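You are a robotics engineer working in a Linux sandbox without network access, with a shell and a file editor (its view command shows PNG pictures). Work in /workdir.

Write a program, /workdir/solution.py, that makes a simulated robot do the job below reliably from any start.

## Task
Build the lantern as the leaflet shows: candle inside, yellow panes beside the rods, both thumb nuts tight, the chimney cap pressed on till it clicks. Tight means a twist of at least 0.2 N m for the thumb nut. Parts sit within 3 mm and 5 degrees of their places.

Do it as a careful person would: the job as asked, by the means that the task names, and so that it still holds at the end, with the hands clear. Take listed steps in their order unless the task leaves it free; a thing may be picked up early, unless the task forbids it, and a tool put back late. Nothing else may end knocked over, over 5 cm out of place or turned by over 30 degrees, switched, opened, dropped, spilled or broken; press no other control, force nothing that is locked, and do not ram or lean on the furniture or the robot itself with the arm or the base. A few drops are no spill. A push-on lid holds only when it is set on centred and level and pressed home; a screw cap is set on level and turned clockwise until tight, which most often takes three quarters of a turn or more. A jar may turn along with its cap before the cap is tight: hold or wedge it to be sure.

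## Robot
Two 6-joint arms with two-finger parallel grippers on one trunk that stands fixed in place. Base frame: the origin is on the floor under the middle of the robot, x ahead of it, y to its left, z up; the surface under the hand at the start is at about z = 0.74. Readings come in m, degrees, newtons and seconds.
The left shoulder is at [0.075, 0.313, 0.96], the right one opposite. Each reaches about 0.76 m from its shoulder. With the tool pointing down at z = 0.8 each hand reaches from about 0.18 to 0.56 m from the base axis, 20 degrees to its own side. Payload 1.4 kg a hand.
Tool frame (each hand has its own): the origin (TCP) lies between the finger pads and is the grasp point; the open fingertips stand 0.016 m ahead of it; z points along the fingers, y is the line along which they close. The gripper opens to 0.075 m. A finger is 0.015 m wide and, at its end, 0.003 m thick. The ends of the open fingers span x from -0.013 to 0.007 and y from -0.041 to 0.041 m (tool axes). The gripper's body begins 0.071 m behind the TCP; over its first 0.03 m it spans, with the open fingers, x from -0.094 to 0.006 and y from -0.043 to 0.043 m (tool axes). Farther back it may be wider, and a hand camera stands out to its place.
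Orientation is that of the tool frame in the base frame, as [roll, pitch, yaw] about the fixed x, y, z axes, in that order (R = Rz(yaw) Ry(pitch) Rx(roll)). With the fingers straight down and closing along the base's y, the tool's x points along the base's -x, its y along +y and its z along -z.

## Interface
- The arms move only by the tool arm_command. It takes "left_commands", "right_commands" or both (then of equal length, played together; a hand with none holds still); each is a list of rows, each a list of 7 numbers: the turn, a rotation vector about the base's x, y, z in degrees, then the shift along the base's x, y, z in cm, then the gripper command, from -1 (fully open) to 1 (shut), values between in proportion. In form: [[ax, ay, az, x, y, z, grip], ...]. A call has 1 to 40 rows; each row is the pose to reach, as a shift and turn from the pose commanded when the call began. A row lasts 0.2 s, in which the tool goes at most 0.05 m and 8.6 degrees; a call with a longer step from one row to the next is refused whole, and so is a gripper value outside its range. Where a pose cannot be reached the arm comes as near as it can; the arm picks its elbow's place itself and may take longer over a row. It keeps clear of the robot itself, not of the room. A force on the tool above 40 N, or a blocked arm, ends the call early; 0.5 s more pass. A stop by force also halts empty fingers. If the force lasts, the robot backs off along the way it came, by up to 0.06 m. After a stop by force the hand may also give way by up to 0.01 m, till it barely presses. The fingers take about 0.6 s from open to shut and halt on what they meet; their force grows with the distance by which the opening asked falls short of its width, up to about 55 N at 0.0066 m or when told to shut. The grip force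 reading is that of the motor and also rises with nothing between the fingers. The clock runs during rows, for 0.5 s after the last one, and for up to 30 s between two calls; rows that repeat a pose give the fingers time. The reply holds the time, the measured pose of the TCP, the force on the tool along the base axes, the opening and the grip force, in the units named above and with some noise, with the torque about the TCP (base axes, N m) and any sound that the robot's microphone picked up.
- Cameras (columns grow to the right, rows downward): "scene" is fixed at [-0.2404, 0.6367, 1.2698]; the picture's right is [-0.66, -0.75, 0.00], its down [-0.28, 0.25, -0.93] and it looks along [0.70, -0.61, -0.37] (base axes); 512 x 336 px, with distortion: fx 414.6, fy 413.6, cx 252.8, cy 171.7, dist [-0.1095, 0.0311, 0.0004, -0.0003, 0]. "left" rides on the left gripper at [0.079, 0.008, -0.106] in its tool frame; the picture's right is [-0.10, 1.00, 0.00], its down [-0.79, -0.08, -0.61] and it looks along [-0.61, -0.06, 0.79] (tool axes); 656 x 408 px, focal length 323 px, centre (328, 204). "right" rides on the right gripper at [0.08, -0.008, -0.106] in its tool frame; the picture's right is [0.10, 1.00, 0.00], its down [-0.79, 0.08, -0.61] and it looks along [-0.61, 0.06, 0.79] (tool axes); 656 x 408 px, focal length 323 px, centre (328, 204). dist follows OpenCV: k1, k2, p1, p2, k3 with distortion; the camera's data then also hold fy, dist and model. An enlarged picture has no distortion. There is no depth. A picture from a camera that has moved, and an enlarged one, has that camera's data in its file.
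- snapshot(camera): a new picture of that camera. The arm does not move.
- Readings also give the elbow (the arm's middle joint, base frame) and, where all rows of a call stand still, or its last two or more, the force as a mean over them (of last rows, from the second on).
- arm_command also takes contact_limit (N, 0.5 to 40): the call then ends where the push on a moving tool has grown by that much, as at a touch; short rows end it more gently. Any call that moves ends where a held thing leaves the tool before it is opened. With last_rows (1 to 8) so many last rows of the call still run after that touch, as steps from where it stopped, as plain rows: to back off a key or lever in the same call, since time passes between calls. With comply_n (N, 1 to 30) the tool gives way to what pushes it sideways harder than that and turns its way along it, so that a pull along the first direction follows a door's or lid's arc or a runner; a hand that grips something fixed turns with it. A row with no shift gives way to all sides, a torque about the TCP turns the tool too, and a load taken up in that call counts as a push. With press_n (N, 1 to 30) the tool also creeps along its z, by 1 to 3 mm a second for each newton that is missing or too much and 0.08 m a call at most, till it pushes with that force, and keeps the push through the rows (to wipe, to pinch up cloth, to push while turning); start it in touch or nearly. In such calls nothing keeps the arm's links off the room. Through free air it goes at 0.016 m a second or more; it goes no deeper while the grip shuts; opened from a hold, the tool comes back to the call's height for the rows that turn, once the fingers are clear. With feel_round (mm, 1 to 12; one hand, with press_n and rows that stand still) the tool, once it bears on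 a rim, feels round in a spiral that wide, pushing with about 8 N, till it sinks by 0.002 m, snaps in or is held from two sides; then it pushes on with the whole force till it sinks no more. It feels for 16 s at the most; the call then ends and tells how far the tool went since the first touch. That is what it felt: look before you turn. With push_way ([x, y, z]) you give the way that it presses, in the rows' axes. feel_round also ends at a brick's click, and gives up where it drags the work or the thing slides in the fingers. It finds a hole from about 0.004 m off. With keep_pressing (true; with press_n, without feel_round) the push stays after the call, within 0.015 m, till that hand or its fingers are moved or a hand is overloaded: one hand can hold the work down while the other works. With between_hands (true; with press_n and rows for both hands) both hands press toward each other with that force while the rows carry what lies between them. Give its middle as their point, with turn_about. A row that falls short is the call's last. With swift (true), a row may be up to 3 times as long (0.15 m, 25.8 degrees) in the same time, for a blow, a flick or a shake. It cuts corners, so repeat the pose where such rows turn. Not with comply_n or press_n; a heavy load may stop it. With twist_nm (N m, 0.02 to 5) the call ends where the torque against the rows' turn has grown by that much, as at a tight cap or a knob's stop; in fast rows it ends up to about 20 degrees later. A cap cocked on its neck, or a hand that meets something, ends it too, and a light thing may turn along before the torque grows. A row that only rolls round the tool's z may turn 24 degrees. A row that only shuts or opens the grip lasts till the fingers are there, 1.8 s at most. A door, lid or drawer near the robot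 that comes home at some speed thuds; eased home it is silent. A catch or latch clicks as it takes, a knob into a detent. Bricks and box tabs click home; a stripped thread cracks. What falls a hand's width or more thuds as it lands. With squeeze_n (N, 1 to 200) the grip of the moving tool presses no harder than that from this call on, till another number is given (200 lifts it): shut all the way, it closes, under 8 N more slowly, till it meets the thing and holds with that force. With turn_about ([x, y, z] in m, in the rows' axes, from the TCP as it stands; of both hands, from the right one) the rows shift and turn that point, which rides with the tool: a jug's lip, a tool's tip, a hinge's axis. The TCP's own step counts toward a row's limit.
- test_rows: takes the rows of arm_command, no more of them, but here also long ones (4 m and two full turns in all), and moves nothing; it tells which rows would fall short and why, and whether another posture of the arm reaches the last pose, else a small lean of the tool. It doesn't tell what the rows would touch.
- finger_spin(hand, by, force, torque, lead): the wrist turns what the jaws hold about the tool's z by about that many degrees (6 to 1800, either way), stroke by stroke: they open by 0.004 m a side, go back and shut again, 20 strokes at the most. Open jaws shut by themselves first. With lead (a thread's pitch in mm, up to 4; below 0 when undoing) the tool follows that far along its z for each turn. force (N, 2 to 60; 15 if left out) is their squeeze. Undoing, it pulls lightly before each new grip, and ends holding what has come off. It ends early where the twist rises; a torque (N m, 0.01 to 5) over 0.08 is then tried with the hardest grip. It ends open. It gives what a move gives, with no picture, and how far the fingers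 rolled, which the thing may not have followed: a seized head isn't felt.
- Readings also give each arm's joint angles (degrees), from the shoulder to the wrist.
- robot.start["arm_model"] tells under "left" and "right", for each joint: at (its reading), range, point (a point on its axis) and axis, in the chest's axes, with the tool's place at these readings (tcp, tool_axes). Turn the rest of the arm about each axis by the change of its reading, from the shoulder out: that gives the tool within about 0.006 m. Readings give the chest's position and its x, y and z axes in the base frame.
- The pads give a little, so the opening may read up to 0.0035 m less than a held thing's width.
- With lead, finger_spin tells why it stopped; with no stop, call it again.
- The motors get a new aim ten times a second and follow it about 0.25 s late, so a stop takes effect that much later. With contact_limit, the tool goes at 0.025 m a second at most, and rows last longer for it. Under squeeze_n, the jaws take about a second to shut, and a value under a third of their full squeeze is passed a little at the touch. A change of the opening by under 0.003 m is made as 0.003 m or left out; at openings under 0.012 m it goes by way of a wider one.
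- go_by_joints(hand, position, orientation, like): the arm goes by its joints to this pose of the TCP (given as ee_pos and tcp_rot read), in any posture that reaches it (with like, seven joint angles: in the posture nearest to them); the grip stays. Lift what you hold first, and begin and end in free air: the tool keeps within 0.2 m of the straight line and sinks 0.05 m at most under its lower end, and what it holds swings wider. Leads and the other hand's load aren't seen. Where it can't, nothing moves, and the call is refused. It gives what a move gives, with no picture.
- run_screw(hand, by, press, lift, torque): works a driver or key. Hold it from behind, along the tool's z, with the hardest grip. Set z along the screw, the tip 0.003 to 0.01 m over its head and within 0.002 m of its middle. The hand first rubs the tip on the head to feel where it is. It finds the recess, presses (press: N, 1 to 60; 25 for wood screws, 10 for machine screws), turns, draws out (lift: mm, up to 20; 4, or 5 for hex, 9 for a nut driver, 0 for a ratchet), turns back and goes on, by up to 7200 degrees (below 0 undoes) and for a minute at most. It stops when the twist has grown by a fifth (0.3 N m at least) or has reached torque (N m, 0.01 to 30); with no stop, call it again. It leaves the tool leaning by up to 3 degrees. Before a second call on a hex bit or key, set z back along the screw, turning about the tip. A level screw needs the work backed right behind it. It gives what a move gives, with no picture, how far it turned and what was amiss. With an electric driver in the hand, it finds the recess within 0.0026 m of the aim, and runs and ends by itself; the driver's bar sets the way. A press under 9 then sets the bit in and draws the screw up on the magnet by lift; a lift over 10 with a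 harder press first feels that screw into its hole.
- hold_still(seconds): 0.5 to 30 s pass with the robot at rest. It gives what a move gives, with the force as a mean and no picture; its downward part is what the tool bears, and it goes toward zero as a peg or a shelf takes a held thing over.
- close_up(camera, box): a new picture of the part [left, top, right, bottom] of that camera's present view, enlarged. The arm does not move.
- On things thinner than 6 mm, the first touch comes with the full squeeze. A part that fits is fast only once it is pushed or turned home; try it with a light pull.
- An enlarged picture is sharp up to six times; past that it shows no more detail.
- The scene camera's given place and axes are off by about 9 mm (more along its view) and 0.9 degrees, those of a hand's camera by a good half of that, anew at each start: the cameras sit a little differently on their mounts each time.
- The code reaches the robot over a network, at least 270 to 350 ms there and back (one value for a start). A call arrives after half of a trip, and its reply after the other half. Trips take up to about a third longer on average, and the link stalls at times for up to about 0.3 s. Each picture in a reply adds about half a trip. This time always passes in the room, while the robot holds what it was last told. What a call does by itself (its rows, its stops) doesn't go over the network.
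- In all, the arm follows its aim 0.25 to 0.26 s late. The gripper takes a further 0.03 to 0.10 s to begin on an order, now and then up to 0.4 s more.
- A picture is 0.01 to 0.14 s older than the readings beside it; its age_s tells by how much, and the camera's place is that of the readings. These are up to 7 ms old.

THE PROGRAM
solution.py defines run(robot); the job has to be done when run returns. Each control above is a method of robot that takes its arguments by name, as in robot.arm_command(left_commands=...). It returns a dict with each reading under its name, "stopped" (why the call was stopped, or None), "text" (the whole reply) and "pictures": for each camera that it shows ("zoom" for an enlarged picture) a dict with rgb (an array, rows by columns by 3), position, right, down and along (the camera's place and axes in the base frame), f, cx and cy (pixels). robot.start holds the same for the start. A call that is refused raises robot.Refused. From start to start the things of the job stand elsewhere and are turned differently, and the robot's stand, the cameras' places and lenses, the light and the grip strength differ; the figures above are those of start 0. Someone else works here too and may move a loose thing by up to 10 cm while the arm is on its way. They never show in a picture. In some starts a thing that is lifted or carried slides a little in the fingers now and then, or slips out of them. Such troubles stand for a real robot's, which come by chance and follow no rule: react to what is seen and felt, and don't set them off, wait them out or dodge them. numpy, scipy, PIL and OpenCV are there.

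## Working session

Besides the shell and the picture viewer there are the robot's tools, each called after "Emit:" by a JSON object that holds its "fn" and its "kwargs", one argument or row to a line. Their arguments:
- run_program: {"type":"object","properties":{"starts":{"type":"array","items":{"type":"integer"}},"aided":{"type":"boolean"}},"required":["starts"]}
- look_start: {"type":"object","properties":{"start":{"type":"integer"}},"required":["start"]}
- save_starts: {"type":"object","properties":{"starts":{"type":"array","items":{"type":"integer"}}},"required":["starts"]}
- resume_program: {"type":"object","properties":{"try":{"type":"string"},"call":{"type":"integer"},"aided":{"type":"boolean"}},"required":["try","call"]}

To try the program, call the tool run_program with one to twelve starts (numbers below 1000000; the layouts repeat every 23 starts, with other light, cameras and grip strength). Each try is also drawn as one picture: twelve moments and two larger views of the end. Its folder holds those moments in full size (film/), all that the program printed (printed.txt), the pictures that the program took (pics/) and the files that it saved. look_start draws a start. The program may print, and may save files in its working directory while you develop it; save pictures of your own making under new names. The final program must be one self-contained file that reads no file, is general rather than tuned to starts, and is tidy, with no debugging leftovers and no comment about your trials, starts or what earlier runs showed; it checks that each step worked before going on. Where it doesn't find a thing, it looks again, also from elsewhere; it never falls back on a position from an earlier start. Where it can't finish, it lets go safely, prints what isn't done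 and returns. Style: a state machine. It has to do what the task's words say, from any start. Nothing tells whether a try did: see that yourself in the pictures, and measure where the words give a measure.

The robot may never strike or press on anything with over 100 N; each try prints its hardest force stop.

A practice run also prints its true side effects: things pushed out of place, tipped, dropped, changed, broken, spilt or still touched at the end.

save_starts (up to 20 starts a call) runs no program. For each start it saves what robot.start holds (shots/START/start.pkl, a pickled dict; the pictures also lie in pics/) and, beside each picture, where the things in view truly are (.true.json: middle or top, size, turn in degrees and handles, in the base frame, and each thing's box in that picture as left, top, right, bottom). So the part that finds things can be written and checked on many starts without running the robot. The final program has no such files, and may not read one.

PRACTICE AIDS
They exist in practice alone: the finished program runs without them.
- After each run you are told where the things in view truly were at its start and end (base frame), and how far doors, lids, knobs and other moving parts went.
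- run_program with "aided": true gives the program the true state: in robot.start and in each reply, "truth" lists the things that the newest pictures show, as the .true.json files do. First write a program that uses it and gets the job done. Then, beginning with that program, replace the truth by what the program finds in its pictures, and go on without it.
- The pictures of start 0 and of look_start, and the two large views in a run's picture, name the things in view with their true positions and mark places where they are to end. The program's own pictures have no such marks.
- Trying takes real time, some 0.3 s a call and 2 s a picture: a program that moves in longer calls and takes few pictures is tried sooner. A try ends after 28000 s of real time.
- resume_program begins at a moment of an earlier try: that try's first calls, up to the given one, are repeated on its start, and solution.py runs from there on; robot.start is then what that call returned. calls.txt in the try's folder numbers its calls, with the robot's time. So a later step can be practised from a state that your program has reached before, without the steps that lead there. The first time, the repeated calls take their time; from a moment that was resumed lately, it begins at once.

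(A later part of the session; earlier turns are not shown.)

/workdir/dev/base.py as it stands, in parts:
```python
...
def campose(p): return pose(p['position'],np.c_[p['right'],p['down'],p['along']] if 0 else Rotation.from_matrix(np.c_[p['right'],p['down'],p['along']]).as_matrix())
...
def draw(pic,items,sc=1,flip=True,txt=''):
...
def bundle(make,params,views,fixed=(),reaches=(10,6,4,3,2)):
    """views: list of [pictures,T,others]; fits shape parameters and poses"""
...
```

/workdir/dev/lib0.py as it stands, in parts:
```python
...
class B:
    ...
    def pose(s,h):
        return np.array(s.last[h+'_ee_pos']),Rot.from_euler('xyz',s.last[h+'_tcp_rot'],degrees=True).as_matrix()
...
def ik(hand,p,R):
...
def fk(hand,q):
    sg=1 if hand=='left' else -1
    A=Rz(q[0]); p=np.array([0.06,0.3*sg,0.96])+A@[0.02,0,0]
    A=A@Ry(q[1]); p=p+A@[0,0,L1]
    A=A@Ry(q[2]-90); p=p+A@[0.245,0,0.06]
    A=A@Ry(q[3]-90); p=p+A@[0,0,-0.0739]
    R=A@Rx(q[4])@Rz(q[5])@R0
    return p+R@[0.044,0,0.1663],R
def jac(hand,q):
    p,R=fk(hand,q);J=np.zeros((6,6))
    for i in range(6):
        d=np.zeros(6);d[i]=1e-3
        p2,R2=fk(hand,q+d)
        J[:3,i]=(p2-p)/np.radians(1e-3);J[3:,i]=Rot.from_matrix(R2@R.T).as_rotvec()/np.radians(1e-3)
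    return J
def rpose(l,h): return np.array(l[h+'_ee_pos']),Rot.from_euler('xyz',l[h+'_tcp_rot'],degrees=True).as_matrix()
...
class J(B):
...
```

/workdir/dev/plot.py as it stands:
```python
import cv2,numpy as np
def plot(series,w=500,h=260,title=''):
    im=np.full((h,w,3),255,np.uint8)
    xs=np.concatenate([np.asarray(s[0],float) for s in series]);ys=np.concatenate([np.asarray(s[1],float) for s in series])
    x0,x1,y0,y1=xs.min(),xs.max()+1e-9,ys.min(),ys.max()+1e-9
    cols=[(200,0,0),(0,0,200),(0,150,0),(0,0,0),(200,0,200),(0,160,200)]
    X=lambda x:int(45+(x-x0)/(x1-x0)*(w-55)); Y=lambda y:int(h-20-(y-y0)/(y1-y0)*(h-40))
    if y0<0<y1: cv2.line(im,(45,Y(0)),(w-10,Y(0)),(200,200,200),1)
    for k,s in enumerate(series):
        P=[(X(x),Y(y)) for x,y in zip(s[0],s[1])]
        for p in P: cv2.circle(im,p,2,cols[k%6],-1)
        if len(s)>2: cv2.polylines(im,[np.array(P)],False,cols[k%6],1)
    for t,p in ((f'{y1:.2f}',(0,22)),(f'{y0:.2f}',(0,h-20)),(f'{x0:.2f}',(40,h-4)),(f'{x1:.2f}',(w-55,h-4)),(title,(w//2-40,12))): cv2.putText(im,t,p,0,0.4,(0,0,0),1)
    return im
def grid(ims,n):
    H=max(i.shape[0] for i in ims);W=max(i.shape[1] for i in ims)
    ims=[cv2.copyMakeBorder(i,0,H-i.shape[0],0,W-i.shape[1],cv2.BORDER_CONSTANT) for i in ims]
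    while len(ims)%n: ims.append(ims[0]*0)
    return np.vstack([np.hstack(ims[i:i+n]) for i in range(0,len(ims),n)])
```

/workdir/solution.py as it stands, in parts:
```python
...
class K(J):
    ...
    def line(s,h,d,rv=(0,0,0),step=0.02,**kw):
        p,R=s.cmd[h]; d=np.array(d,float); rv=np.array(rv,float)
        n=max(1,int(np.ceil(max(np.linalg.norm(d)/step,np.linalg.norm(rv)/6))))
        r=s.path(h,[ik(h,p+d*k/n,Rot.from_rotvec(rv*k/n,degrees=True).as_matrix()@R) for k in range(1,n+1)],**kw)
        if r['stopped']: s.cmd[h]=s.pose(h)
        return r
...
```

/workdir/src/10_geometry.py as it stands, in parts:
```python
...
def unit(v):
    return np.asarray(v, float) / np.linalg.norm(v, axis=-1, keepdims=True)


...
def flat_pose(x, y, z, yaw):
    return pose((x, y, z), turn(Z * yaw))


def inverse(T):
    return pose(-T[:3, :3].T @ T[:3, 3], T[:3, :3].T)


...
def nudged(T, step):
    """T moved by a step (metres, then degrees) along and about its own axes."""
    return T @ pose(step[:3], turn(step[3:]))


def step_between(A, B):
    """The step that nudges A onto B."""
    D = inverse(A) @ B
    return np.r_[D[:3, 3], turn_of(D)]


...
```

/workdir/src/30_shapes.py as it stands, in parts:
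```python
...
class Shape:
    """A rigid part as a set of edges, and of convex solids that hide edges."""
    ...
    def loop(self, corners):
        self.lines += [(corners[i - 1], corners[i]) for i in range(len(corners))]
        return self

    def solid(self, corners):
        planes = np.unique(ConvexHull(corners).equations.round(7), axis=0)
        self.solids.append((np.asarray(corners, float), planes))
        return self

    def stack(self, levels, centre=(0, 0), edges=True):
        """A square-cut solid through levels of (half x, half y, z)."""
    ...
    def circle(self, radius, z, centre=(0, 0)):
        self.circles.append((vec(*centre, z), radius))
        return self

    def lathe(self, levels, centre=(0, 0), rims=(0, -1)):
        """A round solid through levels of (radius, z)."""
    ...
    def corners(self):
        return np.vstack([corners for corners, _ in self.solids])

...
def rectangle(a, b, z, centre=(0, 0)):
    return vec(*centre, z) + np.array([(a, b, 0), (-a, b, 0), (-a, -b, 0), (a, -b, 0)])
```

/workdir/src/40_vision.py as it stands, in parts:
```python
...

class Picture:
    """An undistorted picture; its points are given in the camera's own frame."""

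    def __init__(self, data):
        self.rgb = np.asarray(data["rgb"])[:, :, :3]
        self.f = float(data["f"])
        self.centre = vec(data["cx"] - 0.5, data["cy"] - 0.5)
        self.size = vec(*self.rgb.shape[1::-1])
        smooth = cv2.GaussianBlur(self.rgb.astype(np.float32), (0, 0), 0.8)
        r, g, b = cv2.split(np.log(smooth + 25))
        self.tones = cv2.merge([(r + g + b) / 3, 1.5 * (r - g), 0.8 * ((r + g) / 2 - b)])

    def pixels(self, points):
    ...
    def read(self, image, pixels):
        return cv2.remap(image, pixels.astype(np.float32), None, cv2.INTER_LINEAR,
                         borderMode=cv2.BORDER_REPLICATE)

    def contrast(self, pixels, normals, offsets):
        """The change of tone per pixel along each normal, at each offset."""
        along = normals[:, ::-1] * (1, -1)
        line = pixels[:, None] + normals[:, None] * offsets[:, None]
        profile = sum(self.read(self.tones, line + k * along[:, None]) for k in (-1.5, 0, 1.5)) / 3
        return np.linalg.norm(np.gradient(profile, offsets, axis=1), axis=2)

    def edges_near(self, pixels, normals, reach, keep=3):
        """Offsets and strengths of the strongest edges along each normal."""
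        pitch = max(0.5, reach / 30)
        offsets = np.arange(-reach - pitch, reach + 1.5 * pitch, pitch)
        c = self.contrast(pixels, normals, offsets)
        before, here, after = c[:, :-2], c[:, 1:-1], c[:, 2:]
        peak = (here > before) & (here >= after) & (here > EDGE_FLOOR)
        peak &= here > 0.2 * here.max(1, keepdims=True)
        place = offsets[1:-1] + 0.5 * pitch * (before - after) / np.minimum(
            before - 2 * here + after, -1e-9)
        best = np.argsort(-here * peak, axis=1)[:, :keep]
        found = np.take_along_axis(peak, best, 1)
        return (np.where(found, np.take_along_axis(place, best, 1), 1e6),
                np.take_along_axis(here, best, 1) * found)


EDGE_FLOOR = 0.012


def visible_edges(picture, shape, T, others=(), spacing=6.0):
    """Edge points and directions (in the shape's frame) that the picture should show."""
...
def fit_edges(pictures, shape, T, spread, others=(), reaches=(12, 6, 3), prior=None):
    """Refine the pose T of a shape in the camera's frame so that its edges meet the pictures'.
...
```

View /workdir/tmp/a.png

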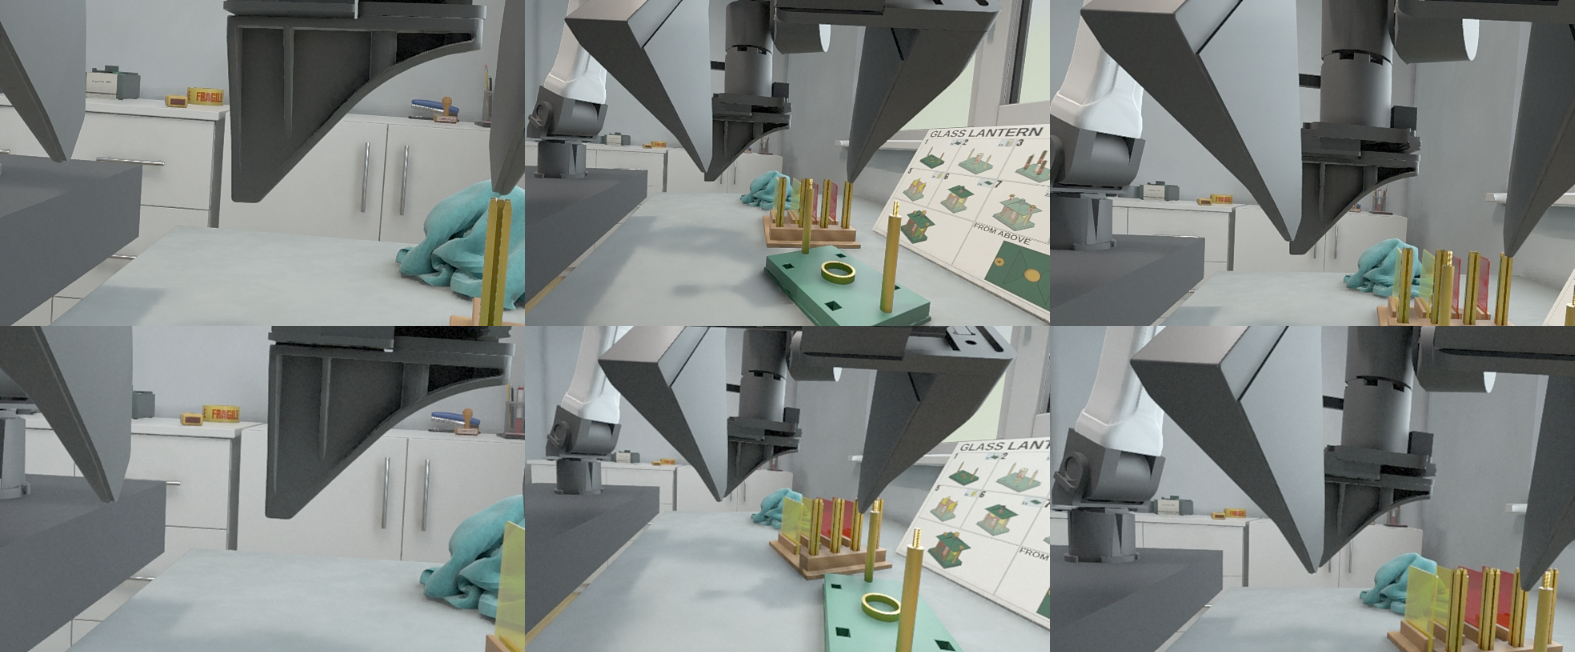

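```bash
cd /workdir; cat > src/35_parts.py <<'E'
# ---------------------------------------------------------------- the parts
# Each part's frame has its origin in the middle of its underside, with z up.

TABLE = 0.74
DECK = 24 * MM
SOCKET_AT, SOCKET_HALF, SOCKET_FLOOR = 50 * MM, 7.25 * MM, 6 * MM
ROD_AT, ROD_RADIUS, SHOULDER, STUD_TOP = 80 * MM, 6.35 * MM, 130 * MM, 146 * MM
RING_TOP = 34 * MM


def make_base():
    shape = Shape().stack([(94 * MM, 67 * MM, 0), (94 * MM, 67 * MM, 5 * MM)])
    shape.stack([(92 * MM, 65 * MM, 5 * MM), (92 * MM, 65 * MM, DECK)])
    for i in (-1, 1):
        for j in (-1, 1):
            shape.loop(rectangle(SOCKET_HALF, SOCKET_HALF, DECK, (i * SOCKET_AT, j * SOCKET_AT)))
        shape.lathe([(ROD_RADIUS, DECK), (ROD_RADIUS, SHOULDER)], (i * ROD_AT, 0))
        shape.lathe([(2.7 * MM, SHOULDER), (2.7 * MM, STUD_TOP)], (i * ROD_AT, 0), rims=(-1,))
    return shape.lathe([(23.1 * MM, DECK), (23.1 * MM, RING_TOP)]).circle(19.5 * MM, RING_TOP)


BASE = make_base()
E
cat > dev/cal1.py <<'E'
from base import *
import lib0
def finger():
    S=Shape(); S.solid(np.array([(.005,0,.017),(-.009,0,.017),(.005,.004,.017),(-.009,.004,.017),(.007,0,-.075),(.007,.028,-.075),(.007,.028,-.05),(-.07,0,-.05),(-.07,.028,-.05),(-.094,0,-.075)])); return S
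FING=finger()
def mount(h):
    sg=1 if h=='left' else -1
    r=unit([-.10*sg,1,0]);a=unit([-.61,-.06*sg,.79]);d=np.cross(a,r); 
    return pose([.0795,.008*sg,-.106],Rotation.from_matrix(np.c_[r,d,a]).as_matrix())
def fingers(M,op):
    B=inverse(M); return [(FING,B@pose([0,op/2,0]),.006),(FING,B@pose([0,-op/2,0],np.diag([1,-1,1])),.006)]
if __name__=='__main__':
  out={}
  for run in sys.argv[1:]:
    L=pickle.load(open(f'../runs/{run}/log.pkl','rb'))
    tb=[t for t in L[0][1]['truth'] if 'base' in t['name']][0]; Tb=flat_pose(*tb['centre'][:2],.74,tb['yaw'])
    rows=[];ims=[]
    for i,(n,r) in enumerate(L):
        if n=='zoom' and L[i-1][0]=='hold':
            h=L[i-2][1]['hand']; d=r['pictures']['zoom']; pic=Picture(d); C=campose(d); rd=L[i-1][1]
            Tt=pose(*lib0.rpose(rd,h)); M=inverse(Tt)@C
            oth=fingers(M,0.075); best=None
            prev=[x for x in rows if x['h']==h and x['share']>.6]
            cands=[inverse(C@x['D'])@Tb for x in prev[-1:]]
            T0=inverse(C)@Tb
            cands+=[nudged(T0,np.array([dx,dy,0,0,0,0])) for dx in (0,-.015,.015) for dy in (0,-.015,.015)]
            for T in cands:
                f=fit_edges([pic],BASE,T,[.03]*3+[6]*3,oth,reaches=(24,16,10,5,3))
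                if best is None or f.share>best.share: best=f
                if best.share>.7: break
            rows.append(dict(h=h,M=M,Tt=Tt,T=best.pose,info=best.info,share=best.share,count=best.count,D=inverse(C)@Tb@inverse(best.pose),qc=L[i-2][1]['qc'],Tb=Tb,i=i,q=lib0.ik(h,*lib0.rpose(rd,h))))
    print(run,np.round([x['share'] for x in rows],2))
    for h in ('left','right'):
        print(h,np.mean([x['M'] for x in rows if x['h']==h],0))
    pickle.dump(rows,open(f'../tmp/cal_{run}.pkl','wb'))
E
cd dev; time python3 cal1.py 009_start1 009_start2 009_start12
```

```text
009_start1 [0.82 0.74 0.78 0.72 0.82 0.86 0.78 0.73 0.81 0.81 0.72 0.78 0.84 0.75 0.86 0.74 0.73 0.78 0.77 0.73 0.92 0.71 0.77 0.75 0.73 0.71 0.98 0.7  0.94 0.95 0.97 0.97 0.87 0.94 0.96 0.94 0.94 0.98 0.98
 0.98 0.89 0.98 0.92 0.95 0.92 0.74 0.99 0.95 0.96 0.93 0.94 0.95]
left [[-0.0972 -0.787  -0.6092  0.0795]
 [ 0.9953 -0.0757 -0.061   0.0078]
 [ 0.0019 -0.6123  0.7906 -0.1064]
 [ 0.      0.      0.      1.    ]]
right [[ 0.0973 -0.7882 -0.6077  0.0789]
 [ 0.9953  0.0771  0.0594 -0.0079]
 [ 0.     -0.6106  0.7919 -0.1064]
 [ 0.      0.      0.      1.    ]]
009_start2 [0.98 1.   0.97 0.95 0.98 0.98 0.99 0.91 0.94 0.81 0.99 0.97 0.94 0.96 0.98 0.99 0.98 0.98 0.89 0.88 0.97 0.98 0.98 0.95 0.86 0.93 0.98 0.49 0.96 0.95 0.76 0.97 0.61 0.93 0.57 0.95 0.54 0.51 0.66
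 0.45 0.92 0.94 0.94 0.9  0.67 0.59 0.75 0.97 0.52 0.48 0.92 0.97]
left [[-0.0967 -0.7861 -0.6104  0.0795]
 [ 0.9953 -0.0761 -0.0597  0.0078]
 [ 0.0004 -0.6133  0.7898 -0.1064]
 [ 0.      0.      0.      1.    ]]
right [[ 0.0985 -0.7873 -0.6087  0.0791]
 [ 0.9951  0.0785  0.0595 -0.008 ]
 [ 0.0009 -0.6116  0.7912 -0.1064]
 [ 0.      0.      0.      1.    ]]
009_start12 [0.89 0.9  0.83 0.93 0.92 0.88 0.98 0.97 0.82 0.88 0.88 0.93 0.95 0.79 0.98 0.96 0.96 0.89 0.95 0.87 0.84 0.92 0.83 0.9  0.96 0.88 0.97 0.93 0.96 0.97 0.89 0.92 0.9  0.97 0.88 0.47 0.94 0.91 0.98
 0.9  0.87 0.91 0.44 0.93 0.95 0.95 0.96 0.94 0.98 0.89 0.97 0.91]
left [[-0.0978 -0.7875 -0.6085  0.0795]
 [ 0.9952 -0.0772 -0.06    0.0078]
 [ 0.0003 -0.6115  0.7913 -0.1065]
 [ 0.      0.      0.      1.    ]]
right [[ 0.0966 -0.7873 -0.609   0.08  ]
 [ 0.9953  0.0763  0.0593 -0.0076]
 [-0.0002 -0.6118  0.791  -0.107 ]
 [ 0.      0.      0.      1.    ]]
real	0m37.737s
user	0m36.636s
sys	0m1.238s
```

```bash
cd /workdir/dev; cat > cal2.py <<'E'
from base import *
import lib0
def feats(h,q):
    p,R=lib0.fk(h,q); J=lib0.jac(h,q)
    com=R@[-0.04,0,-0.12]
    w=np.r_[0,0,-1,np.cross(com,[0,0,-1])]
    return J.T@w
def fkT(h,q): return pose(*lib0.fk(h,q))
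def solve(rows,use,verbose=True):
    h=rows[0]['h']
    for r in rows:
        r['g']=feats(h,r['q']); qc=r['qc']; r['s']=np.sign(qc[-1]-qc[-2]) if len(qc)>1 else np.zeros(6)
    def model(x,r):
        dq=x[:6].copy()
        if 'grav' in use: dq+=x[6:12]*r['g']
        if 'back' in use: dq+=x[12:18]*r['s']
        if 'gain' in use: dq+=x[27:33]*np.radians(r['q']-[0,30,80,60,0,0])
        if 'cos' in use: dq+=x[33:39]*np.radians(r['q']-[0,30,80,60,0,0])**2
        C=fkT(h,r['q']+dq)@nudged(r['M'],x[18:24]*[1e-3,1e-3,1e-3,1,1,1])
        if 'root' in use:
            o=pose([0.06,0.3 if h=='left' else -.3,.92]); C=nudged(o,x[39:45]*[1e-3,1e-3,1e-3,1,1,1])@inverse(o)@C
        return inverse(C)@nudged(r['Tb'],np.array([x[24]*1e-3,x[25]*1e-3,0,0,0,x[26]]))
    sd=np.r_[[3]*6,[30]*6,[1]*6,[5]*3,[.6]*3,.4,.4,.3,[3]*6,[3]*6,[5]*3,[1]*3]
    def res(x,full=False):
        E=np.array([step_between(model(x,r),r['T'])*[1e3,1e3,1e3,1,1,1] for r in rows])
        return E if full else np.r_[(E/[.5,.5,.5,.12,.12,.12]).ravel(),x/sd]
    o=least_squares(res,np.zeros(45),loss='soft_l1'); E=res(o.x,True); x=o.x
    print(h,use,'rms',E.std(0).round(2))
    if verbose:
        print('   off',x[:6].round(2),'mount',x[18:24].round(2))
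        for k,a in (('grav',6),('back',12),('gain',27),('cos',33),('root',39)):
            if k in use: print('   ',k,x[a:a+6].round(2))
    return o
if __name__=='__main__':
  for run in ('009_start1','009_start2','009_start12'):
    R=pickle.load(open(f'../tmp/cal_{run}.pkl','rb'))
    for h in ('left','right'):
        rows=[r for r in R if r['h']==h and r['share']>.69]
        print(run,len(rows))
        for use in ((),('grav',),('grav','back'),('grav','gain'),('grav','root')): solve(rows,use,False)
        solve(rows,('grav','back','gain','root'))
E
time python3 cal2.py
```

```text
009_start1 26
left () rms [0.75 1.24 1.13 0.26 0.25 0.16]
left ('grav',) rms [0.9  1.13 0.95 0.24 0.24 0.15]
left ('grav', 'back') rms [0.95 0.85 0.92 0.24 0.24 0.14]
left ('grav', 'gain') rms [0.94 0.9  0.8  0.24 0.24 0.15]
left ('grav', 'root') rms [0.87 1.02 0.67 0.21 0.22 0.14]
left ('grav', 'back', 'gain', 'root') rms [0.69 0.73 0.63 0.2  0.22 0.13]
   off [-0.01 -0.94  0.06 -0.35  1.72  0.92] mount [ 0.19 -3.16 -4.67  0.56 -0.13 -0.13]
    grav [-0.    5.47 -5.85 10.92  6.99  1.65]
    back [-0.09 -0.01 -0.01 -0.04 -0.02 -0.01]
    gain [ 0.2  -0.31  0.88  0.84  0.23  0.04]
    root [-8.3  -1.33 -3.23  0.09 -0.78 -0.  ]
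009_start1 26
right () rms [1.18 4.29 5.21 0.49 0.14 0.15]
right ('grav',) rms [1.2  4.26 5.26 0.5  0.14 0.14]
right ('grav', 'back') rms [1.02 4.22 4.98 0.49 0.14 0.15]
right ('grav', 'gain') rms [1.04 4.24 5.21 0.48 0.14 0.16]
right ('grav', 'root') rms [1.02 4.08 5.27 0.49 0.13 0.12]
right ('grav', 'back', 'gain', 'root') rms [0.91 4.09 4.9  0.46 0.12 0.11]
   off [ 0.19  0.98 -0.16  0.81 -0.29  0.51] mount [-5.08 -7.56  3.84  0.14 -0.28 -0.11]
    grav [-0.    1.35  1.19  3.15 32.34 -4.51]
    back [-0.09 -0.11 -0.08 -0.01 -0.03 -0.  ]
    gain [ 0.15  0.62  0.65  0.37  1.07 -0.03]
    root [ 4.85 -2.22  1.83 -0.   -1.23  0.02]
009_start2 26
left () rms [1.1  4.47 2.79 0.44 0.25 0.13]
left ('grav',) rms [1.1  4.48 2.75 0.44 0.22 0.13]
left ('grav', 'back') rms [0.75 4.49 2.73 0.44 0.2  0.1 ]
left ('grav', 'gain') rms [1.07 4.45 2.78 0.45 0.21 0.13]
left ('grav', 'root') rms [1.07 4.47 2.78 0.45 0.19 0.13]
left ('grav', 'back', 'gain', 'root') rms [0.66 4.43 2.78 0.46 0.17 0.08]
   off [-0.4   0.4  -1.28  2.65  1.23  3.17] mount [ 0.85 -1.93  3.52  0.36  0.05 -0.12]
    grav [-0.    0.35  5.32  3.25 23.56  9.06]
    back [-0.12 -0.04  0.    0.01 -0.01 -0.03]
    gain [0.15 0.81 0.41 0.44 0.3  0.03]
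    root [ 9.85  1.21 -0.6   0.05 -0.63 -0.04]
009_start2 15
right () rms [2.06 5.94 7.43 0.67 0.18 0.17]
right ('grav',) rms [2.4  5.67 7.05 0.7  0.25 0.16]
right ('grav', 'back') rms [2.22 5.1  7.1  0.71 0.3  0.11]
right ('grav', 'gain') rms [1.44 5.71 6.63 0.7  0.29 0.26]
right ('grav', 'root') rms [0.74 6.12 8.2  0.61 0.08 0.15]
right ('grav', 'back', 'gain', 'root') rms [0.61 5.78 7.91 0.6  0.1  0.07]
   off [-0.07 -0.47  0.91  3.34  0.71  2.79] mount [ 2.02 -3.14 -0.41  0.81 -0.11 -0.29]
    grav [ 0.    4.43 -1.78 21.08 12.67  4.8 ]
    back [-0.12 -0.17 -0.16 -0.02 -0.04 -0.05]
    gain [ 0.04  0.18  0.98  2.1   0.04 -0.03]
    root [18.47 -1.57 -2.55 -0.07 -1.32 -0.01]
009_start12 26
left () rms [1.6  1.1  1.12 0.29 0.42 0.15]
left ('grav',) rms [1.52 1.   1.3  0.24 0.4  0.15]
left ('grav', 'back') rms [1.23 0.84 1.13 0.28 0.41 0.13]
left ('grav', 'gain') rms [1.11 0.92 1.14 0.29 0.41 0.18]
left ('grav', 'root') rms [0.84 1.08 0.69 0.21 0.38 0.14]
left ('grav', 'back', 'gain', 'root') rms [0.72 0.58 0.62 0.21 0.37 0.11]
   off [-0.2  -0.28  1.45  1.87  1.16  0.8 ] mount [ 2.18  2.13 -4.02  0.24  0.81  0.26]
    grav [ 0.    4.57 -6.75 10.45 22.51  2.62]
    back [-0.14 -0.03 -0.01 -0.   -0.02 -0.01]
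    gain [ 0.32 -0.13  0.64  0.3   0.64  0.03]
    root [ 7.21  0.51 -2.91  0.09 -1.51 -0.02]
009_start12 24
right () rms [1.21 1.08 0.75 0.16 0.18 0.22]
right ('grav',) rms [1.17 0.95 0.65 0.13 0.18 0.22]
right ('grav', 'back') rms [0.45 0.68 0.58 0.15 0.17 0.19]
right ('grav', 'gain') rms [1.15 0.71 0.64 0.15 0.18 0.21]
right ('grav', 'root') rms [1.06 0.92 0.41 0.14 0.14 0.23]
right ('grav', 'back', 'gain', 'root') rms [0.32 0.46 0.43 0.13 0.14 0.19]
   off [ 0.46  0.14  0.88 -3.23 -2.33 -2.29] mount [0.55 1.42 2.77 0.34 0.09 0.13]
    grav [-0.    2.3  -3.76  8.66 14.26 -0.41]
    back [-0.14 -0.01 -0.   -0.02 -0.04 -0.04]
    gain [ 0.12  0.18  0.44  0.44  0.21 -0.  ]
    root [-12.71   0.05   2.63   0.07  -0.77   0.05]
real	3m59.695s
user	5m1.559s
sys	0m0.124s
```

```bash
cd /workdir/dev; cat > fitbase2.py <<'E'
from base import *
from cal1 import fingers
def make(a,b,zt,zp,s,h,ro,ri,zr,rx,rr,zs,rs,ztop,A,B):
    S=Shape()
    S.stack([(a,b,zp),(a,b,zt)]); S.lines=S.lines[4:]
    S.stack([(A,B,0),(A,B,zp)])
    for i in (-1,1):
        for j in (-1,1): S.loop(rectangle(h,h,zt,(i*s,j*s)))
        S.lathe([(rr,zt),(rr,zs)],(i*rx,0)); S.lathe([(rs,zs),(rs,ztop)],(i*rx,0),rims=(-1,))
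    S.lathe([(ro,zt),(ro,zr)]).circle(ri,zr)
    return S
for run,h in (('009_start1','right'),('009_start2','left'),('009_start12','right')):
    par=dict(a=.092,b=.065,zt=.024,zp=.005,s=.05,h=.00725,ro=.0231,ri=.0195,zr=.034,rx=.08,rr=.00635,zs=.130,rs=.0027,ztop=.146,A=.094,B=.067)
    R=pickle.load(open(f'../tmp/cal_{run}.pkl','rb'));L=pickle.load(open(f'../runs/{run}/log.pkl','rb'))
    views=[[[Picture(L[r['i']][1]['pictures']['zoom'])],r['T'],fingers(r['M'],.075)] for r in R if r['h']==h and r['share']>.9][:16]
    bundle(make,par,views,fixed=('s','zt'),reaches=(3,2,2))
run='009_start2';R=pickle.load(open(f'../tmp/cal_{run}.pkl','rb'));L=pickle.load(open(f'../runs/{run}/log.pkl','rb'))
ims=[draw(Picture(L[r['i']][1]['pictures']['zoom']),[(BASE,r['T'],fingers(r['M'],.075))],0.75,txt=str(round(r['share'],2))) for r in R if r['share']<.85][:9]
cv2.imwrite('../tmp/a.png',grid(ims,3))
E
time python3 fitbase2.py
```

```text
median resid 0.1775674461850105 a=91.95(0.08) b=64.99(0.06) zp=4.81(0.07) h=6.90(0.04) ro=23.37(0.05) ri=19.04(0.06) zr=34.24(0.07) rx=80.09(0.07) rr=6.08(0.02) zs=130.07(0.18) rs=2.66(0.06) ztop=145.41(0.19) A=93.31(0.09) B=66.41(0.07)
median resid 0.16991234926735677 a=91.77(0.06) b=64.96(0.05) zp=4.75(0.09) h=7.03(0.03) ro=23.24(0.04) ri=19.23(0.04) zr=34.24(0.07) rx=80.07(0.05) rr=6.14(0.02) zs=130.26(0.17) rs=2.74(0.05) ztop=145.32(0.18) A=93.90(0.07) B=66.40(0.06)
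median resid 0.21136754049973572 a=91.88(0.06) b=65.04(0.05) zp=4.90(0.09) h=6.93(0.03) ro=23.38(0.03) ri=19.09(0.04) zr=33.95(0.06) rx=80.20(0.05) rr=6.15(0.02) zs=130.06(0.13) rs=2.52(0.04) ztop=146.69(0.13) A=93.58(0.08) B=66.53(0.06)
real	0m24.749s
user	0m25.103s
sys	0m1.111s
```

View /workdir/tmp/a.png

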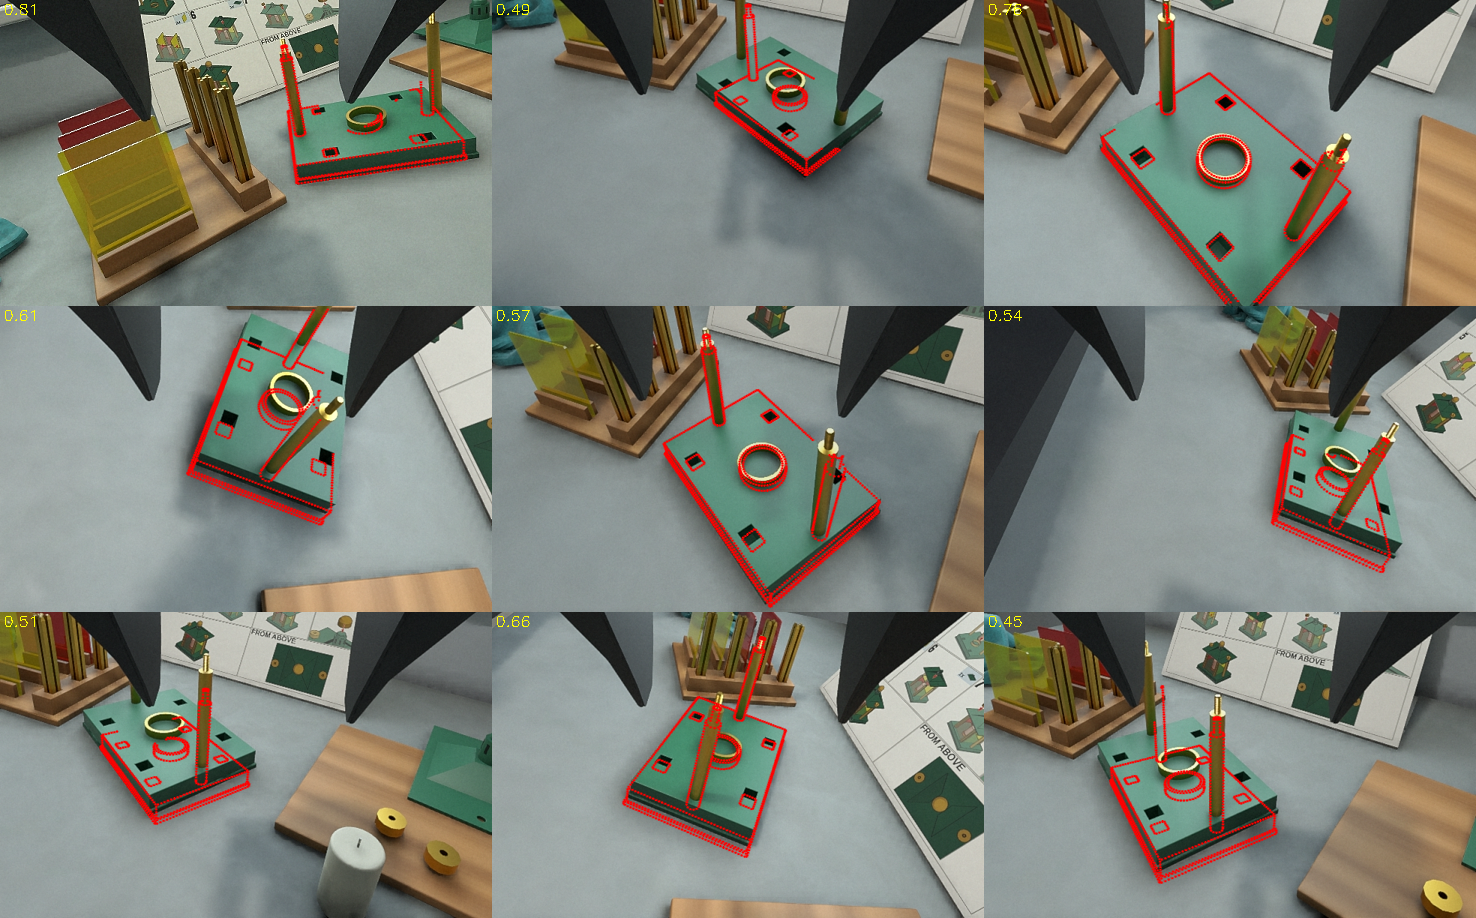

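```bash
cd /workdir/dev; cat > fitbase3.py <<'E'
from base import *
import base
from cal1 import fingers
def make(a,b,zt,zp,s,h,ro,ri,zr,rx,rr,zs,rs,ztop,A,B):
    S=Shape()
    S.stack([(a,b,zp),(a,b,zt)]); S.lines=S.lines[4:]
    S.stack([(A,B,0),(A,B,zp)])
    for i in (-1,1):
        for j in (-1,1): S.loop(rectangle(h,h,zt,(i*s,j*s)))
        S.lathe([(rr,zt),(rr,zs)],(i*rx,0)); S.lathe([(rs,zs),(rs,ztop)],(i*rx,0),rims=(-1,))
    S.lathe([(ro,zt),(ro,zr)]).circle(ri,zr)
    return S
def retone(p,gam):
    lin=(p.rgb.astype(np.float32)/255)**gam
    sm=cv2.GaussianBlur(lin,(0,0),0.8); r,g,b=cv2.split(sm)
    p.tones=cv2.merge([(r+g+b)/3,1.5*(r-g),0.8*((r+g)/2-b)])*np.float32(4*(gam/1.5 if gam>1 else 1))
    return p
for run,h in (('009_start1','right'),('009_start1','left'),('009_start12','right')):
  R=pickle.load(open(f'../tmp/cal_{run}.pkl','rb'));L=pickle.load(open(f'../runs/{run}/log.pkl','rb'))
  for gam in (1,1.5,2.2):
    par=dict(a=.092,b=.065,zt=.024,zp=.005,s=.05,h=.00725,ro=.0231,ri=.0195,zr=.034,rx=.08,rr=.00635,zs=.130,rs=.0027,ztop=.146,A=.094,B=.067)
    views=[[[retone(Picture(L[r['i']][1]['pictures']['zoom']),gam)],r['T'],fingers(r['M'],.075)] for r in R if r['h']==h and r['share']>(.9 if h=='right' else .76)][:10]
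    print(gam,end=' ');bundle(make,par,views,fixed=('s','zt','zp','A','B','zs','ztop','zr'),reaches=(3,2,2))
E
time python3 fitbase3.py | sed 's/([0-9.]*)//g'
```

```text
1 median resid 0.14570728460489143 a=92.20 b=65.16 h=7.23 ro=23.11 ri=19.43 rx=80.37 rr=6.35 rs=2.93
1.5 median resid 0.11878032666355148 a=92.13 b=65.12 h=7.32 ro=23.07 ri=19.49 rx=80.33 rr=6.40 rs=2.98
2.2 median resid 0.10554997937228261 a=92.05 b=65.11 h=7.41 ro=23.02 ri=19.56 rx=80.29 rr=6.44 rs=3.00
1 median resid 0.23001711686468773 a=92.04 b=65.13 h=7.00 ro=23.36 ri=19.16 rx=80.34 rr=6.20 rs=2.78
1.5 median resid 0.1777458355685672 a=92.01 b=65.06 h=7.17 ro=23.19 ri=19.30 rx=80.28 rr=6.31 rs=2.81
2.2 median resid 0.14979447499501986 a=91.92 b=64.97 h=7.36 ro=23.07 ri=19.46 rx=80.18 rr=6.42 rs=2.90
1 median resid 0.14984634051363788 a=92.04 b=65.18 h=7.22 ro=23.19 ri=19.44 rx=80.36 rr=6.39 rs=2.91
1.5 median resid 0.12374678417267157 a=91.97 b=65.12 h=7.32 ro=23.15 ri=19.49 rx=80.31 rr=6.44 rs=2.95
2.2 median resid 0.11708468878986839 a=91.89 b=65.05 h=7.43 ro=23.11 ri=19.54 rx=80.27 rr=6.47 rs=2.95
real	0m26.803s
user	0m29.543s
sys	0m0.776s
```

```bash
cd /workdir
python3 - <<'E'
import re
s=open('src/40_vision.py').read()
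s=s.replace('''        smooth = cv2.GaussianBlur(self.rgb.astype(np.float32), (0, 0), 0.8)
        r, g, b = cv2.split(np.log(smooth + 25))
        self.tones = cv2.merge([(r + g + b) / 3, 1.5 * (r - g), 0.8 * ((r + g) / 2 - b)])
''','''        self.light = cv2.GaussianBlur(LINEAR[self.rgb], (0, 0), 0.8)
        r, g, b = cv2.split(self.light)
        self.tones = cv2.merge([(r + g + b) / 3, 1.2 * (r - g), 0.7 * ((r + g) / 2 - b)])
        self.level = cv2.GaussianBlur(self.tones[:, :, 0], (0, 0), 1.0) + 0.02
''')
s=s.replace('''        """The change of tone per pixel along each normal, at each offset."""''','''        """The change of tone per pixel along each normal at each offset, and the brightness there."""''')
s=s.replace('''axis=1), axis=2)
''','''axis=1), axis=2), self.read(self.level, line)
''')
s=s.replace('''        c = self.contrast(pixels, normals, offsets)
        before, here, after = c[:, :-2], c[:, 1:-1], c[:, 2:]
        peak = (here > before) & (here >= after) & (here > EDGE_FLOOR)
        peak &= here > 0.2 * here.max(1, keepdims=True)
''','''        c, level = self.contrast(pixels, normals, offsets)
        before, here, after = c[:, :-2], c[:, 1:-1], c[:, 2:]
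        strength = here / level[:, 1:-1]
        peak = (here > before) & (here >= after) & (strength > EDGE_FLOOR)
        peak &= strength > 0.2 * strength.max(1, keepdims=True)
''')
s=s.replace("np.argsort(-here * peak","np.argsort(-strength * peak").replace("np.take_along_axis(here, best, 1) * found","np.take_along_axis(strength, best, 1) * found")
s=s.replace("\n\nEDGE_FLOOR = 0.012\n","")
s=s.replace("\n\nclass Picture:","\nLINEAR = ((np.arange(256) / 255) ** 2.2).astype(np.float32)\nEDGE_FLOOR = 0.025\n\n\nclass Picture:")
open('src/40_vision.py','w').write(s)
s=open('src/35_parts.py').read()
s=s.replace('7.25 * MM','7.4 * MM').replace('80 * MM, 6.35','80.2 * MM, 6.5').replace('2.7 * MM','3 * MM').replace('23.1 * MM','23 * MM')
open('src/35_parts.py','w').write(s)
E
cd dev; python3 - <<'E'
from base import *
L=pickle.load(open('../runs/009_start1/log.pkl','rb'))
S=[(i,r) for i,(n,r) in enumerate(L) if n=='snap' and 'right' in r['pictures']]
ims=[]
for i,r in (S[4],S[1]):
    im=((r['pictures']['right']['rgb'][:,:,::-1]/255)**.55*255).astype(np.uint8)[150:,40:620]
    im=cv2.resize(im,None,fx=2.5,fy=2.5,interpolation=cv2.INTER_CUBIC)
    for x in range(50,620,25): cv2.line(im,(int((x-39.5)*2.5),0),(int((x-39.5)*2.5),6),(0,255,255),1); cv2.putText(im,str(x),(int((x-39.5)*2.5),16),0,0.3,(0,255,255),1)
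    for y in range(175,408,25): cv2.line(im,(0,int((y-149.5)*2.5)),(6,int((y-149.5)*2.5)),(0,255,255),1); cv2.putText(im,str(y),(8,int((y-149.5)*2.5)+3),0,0.3,(0,255,255),1)
    ims.append(im); print(i,L[i-1][1]['right_opening'])
cv2.imwrite('../tmp/a.png',grid(ims,1))
E
```

```text
202 0.0749
190 0.0378
```

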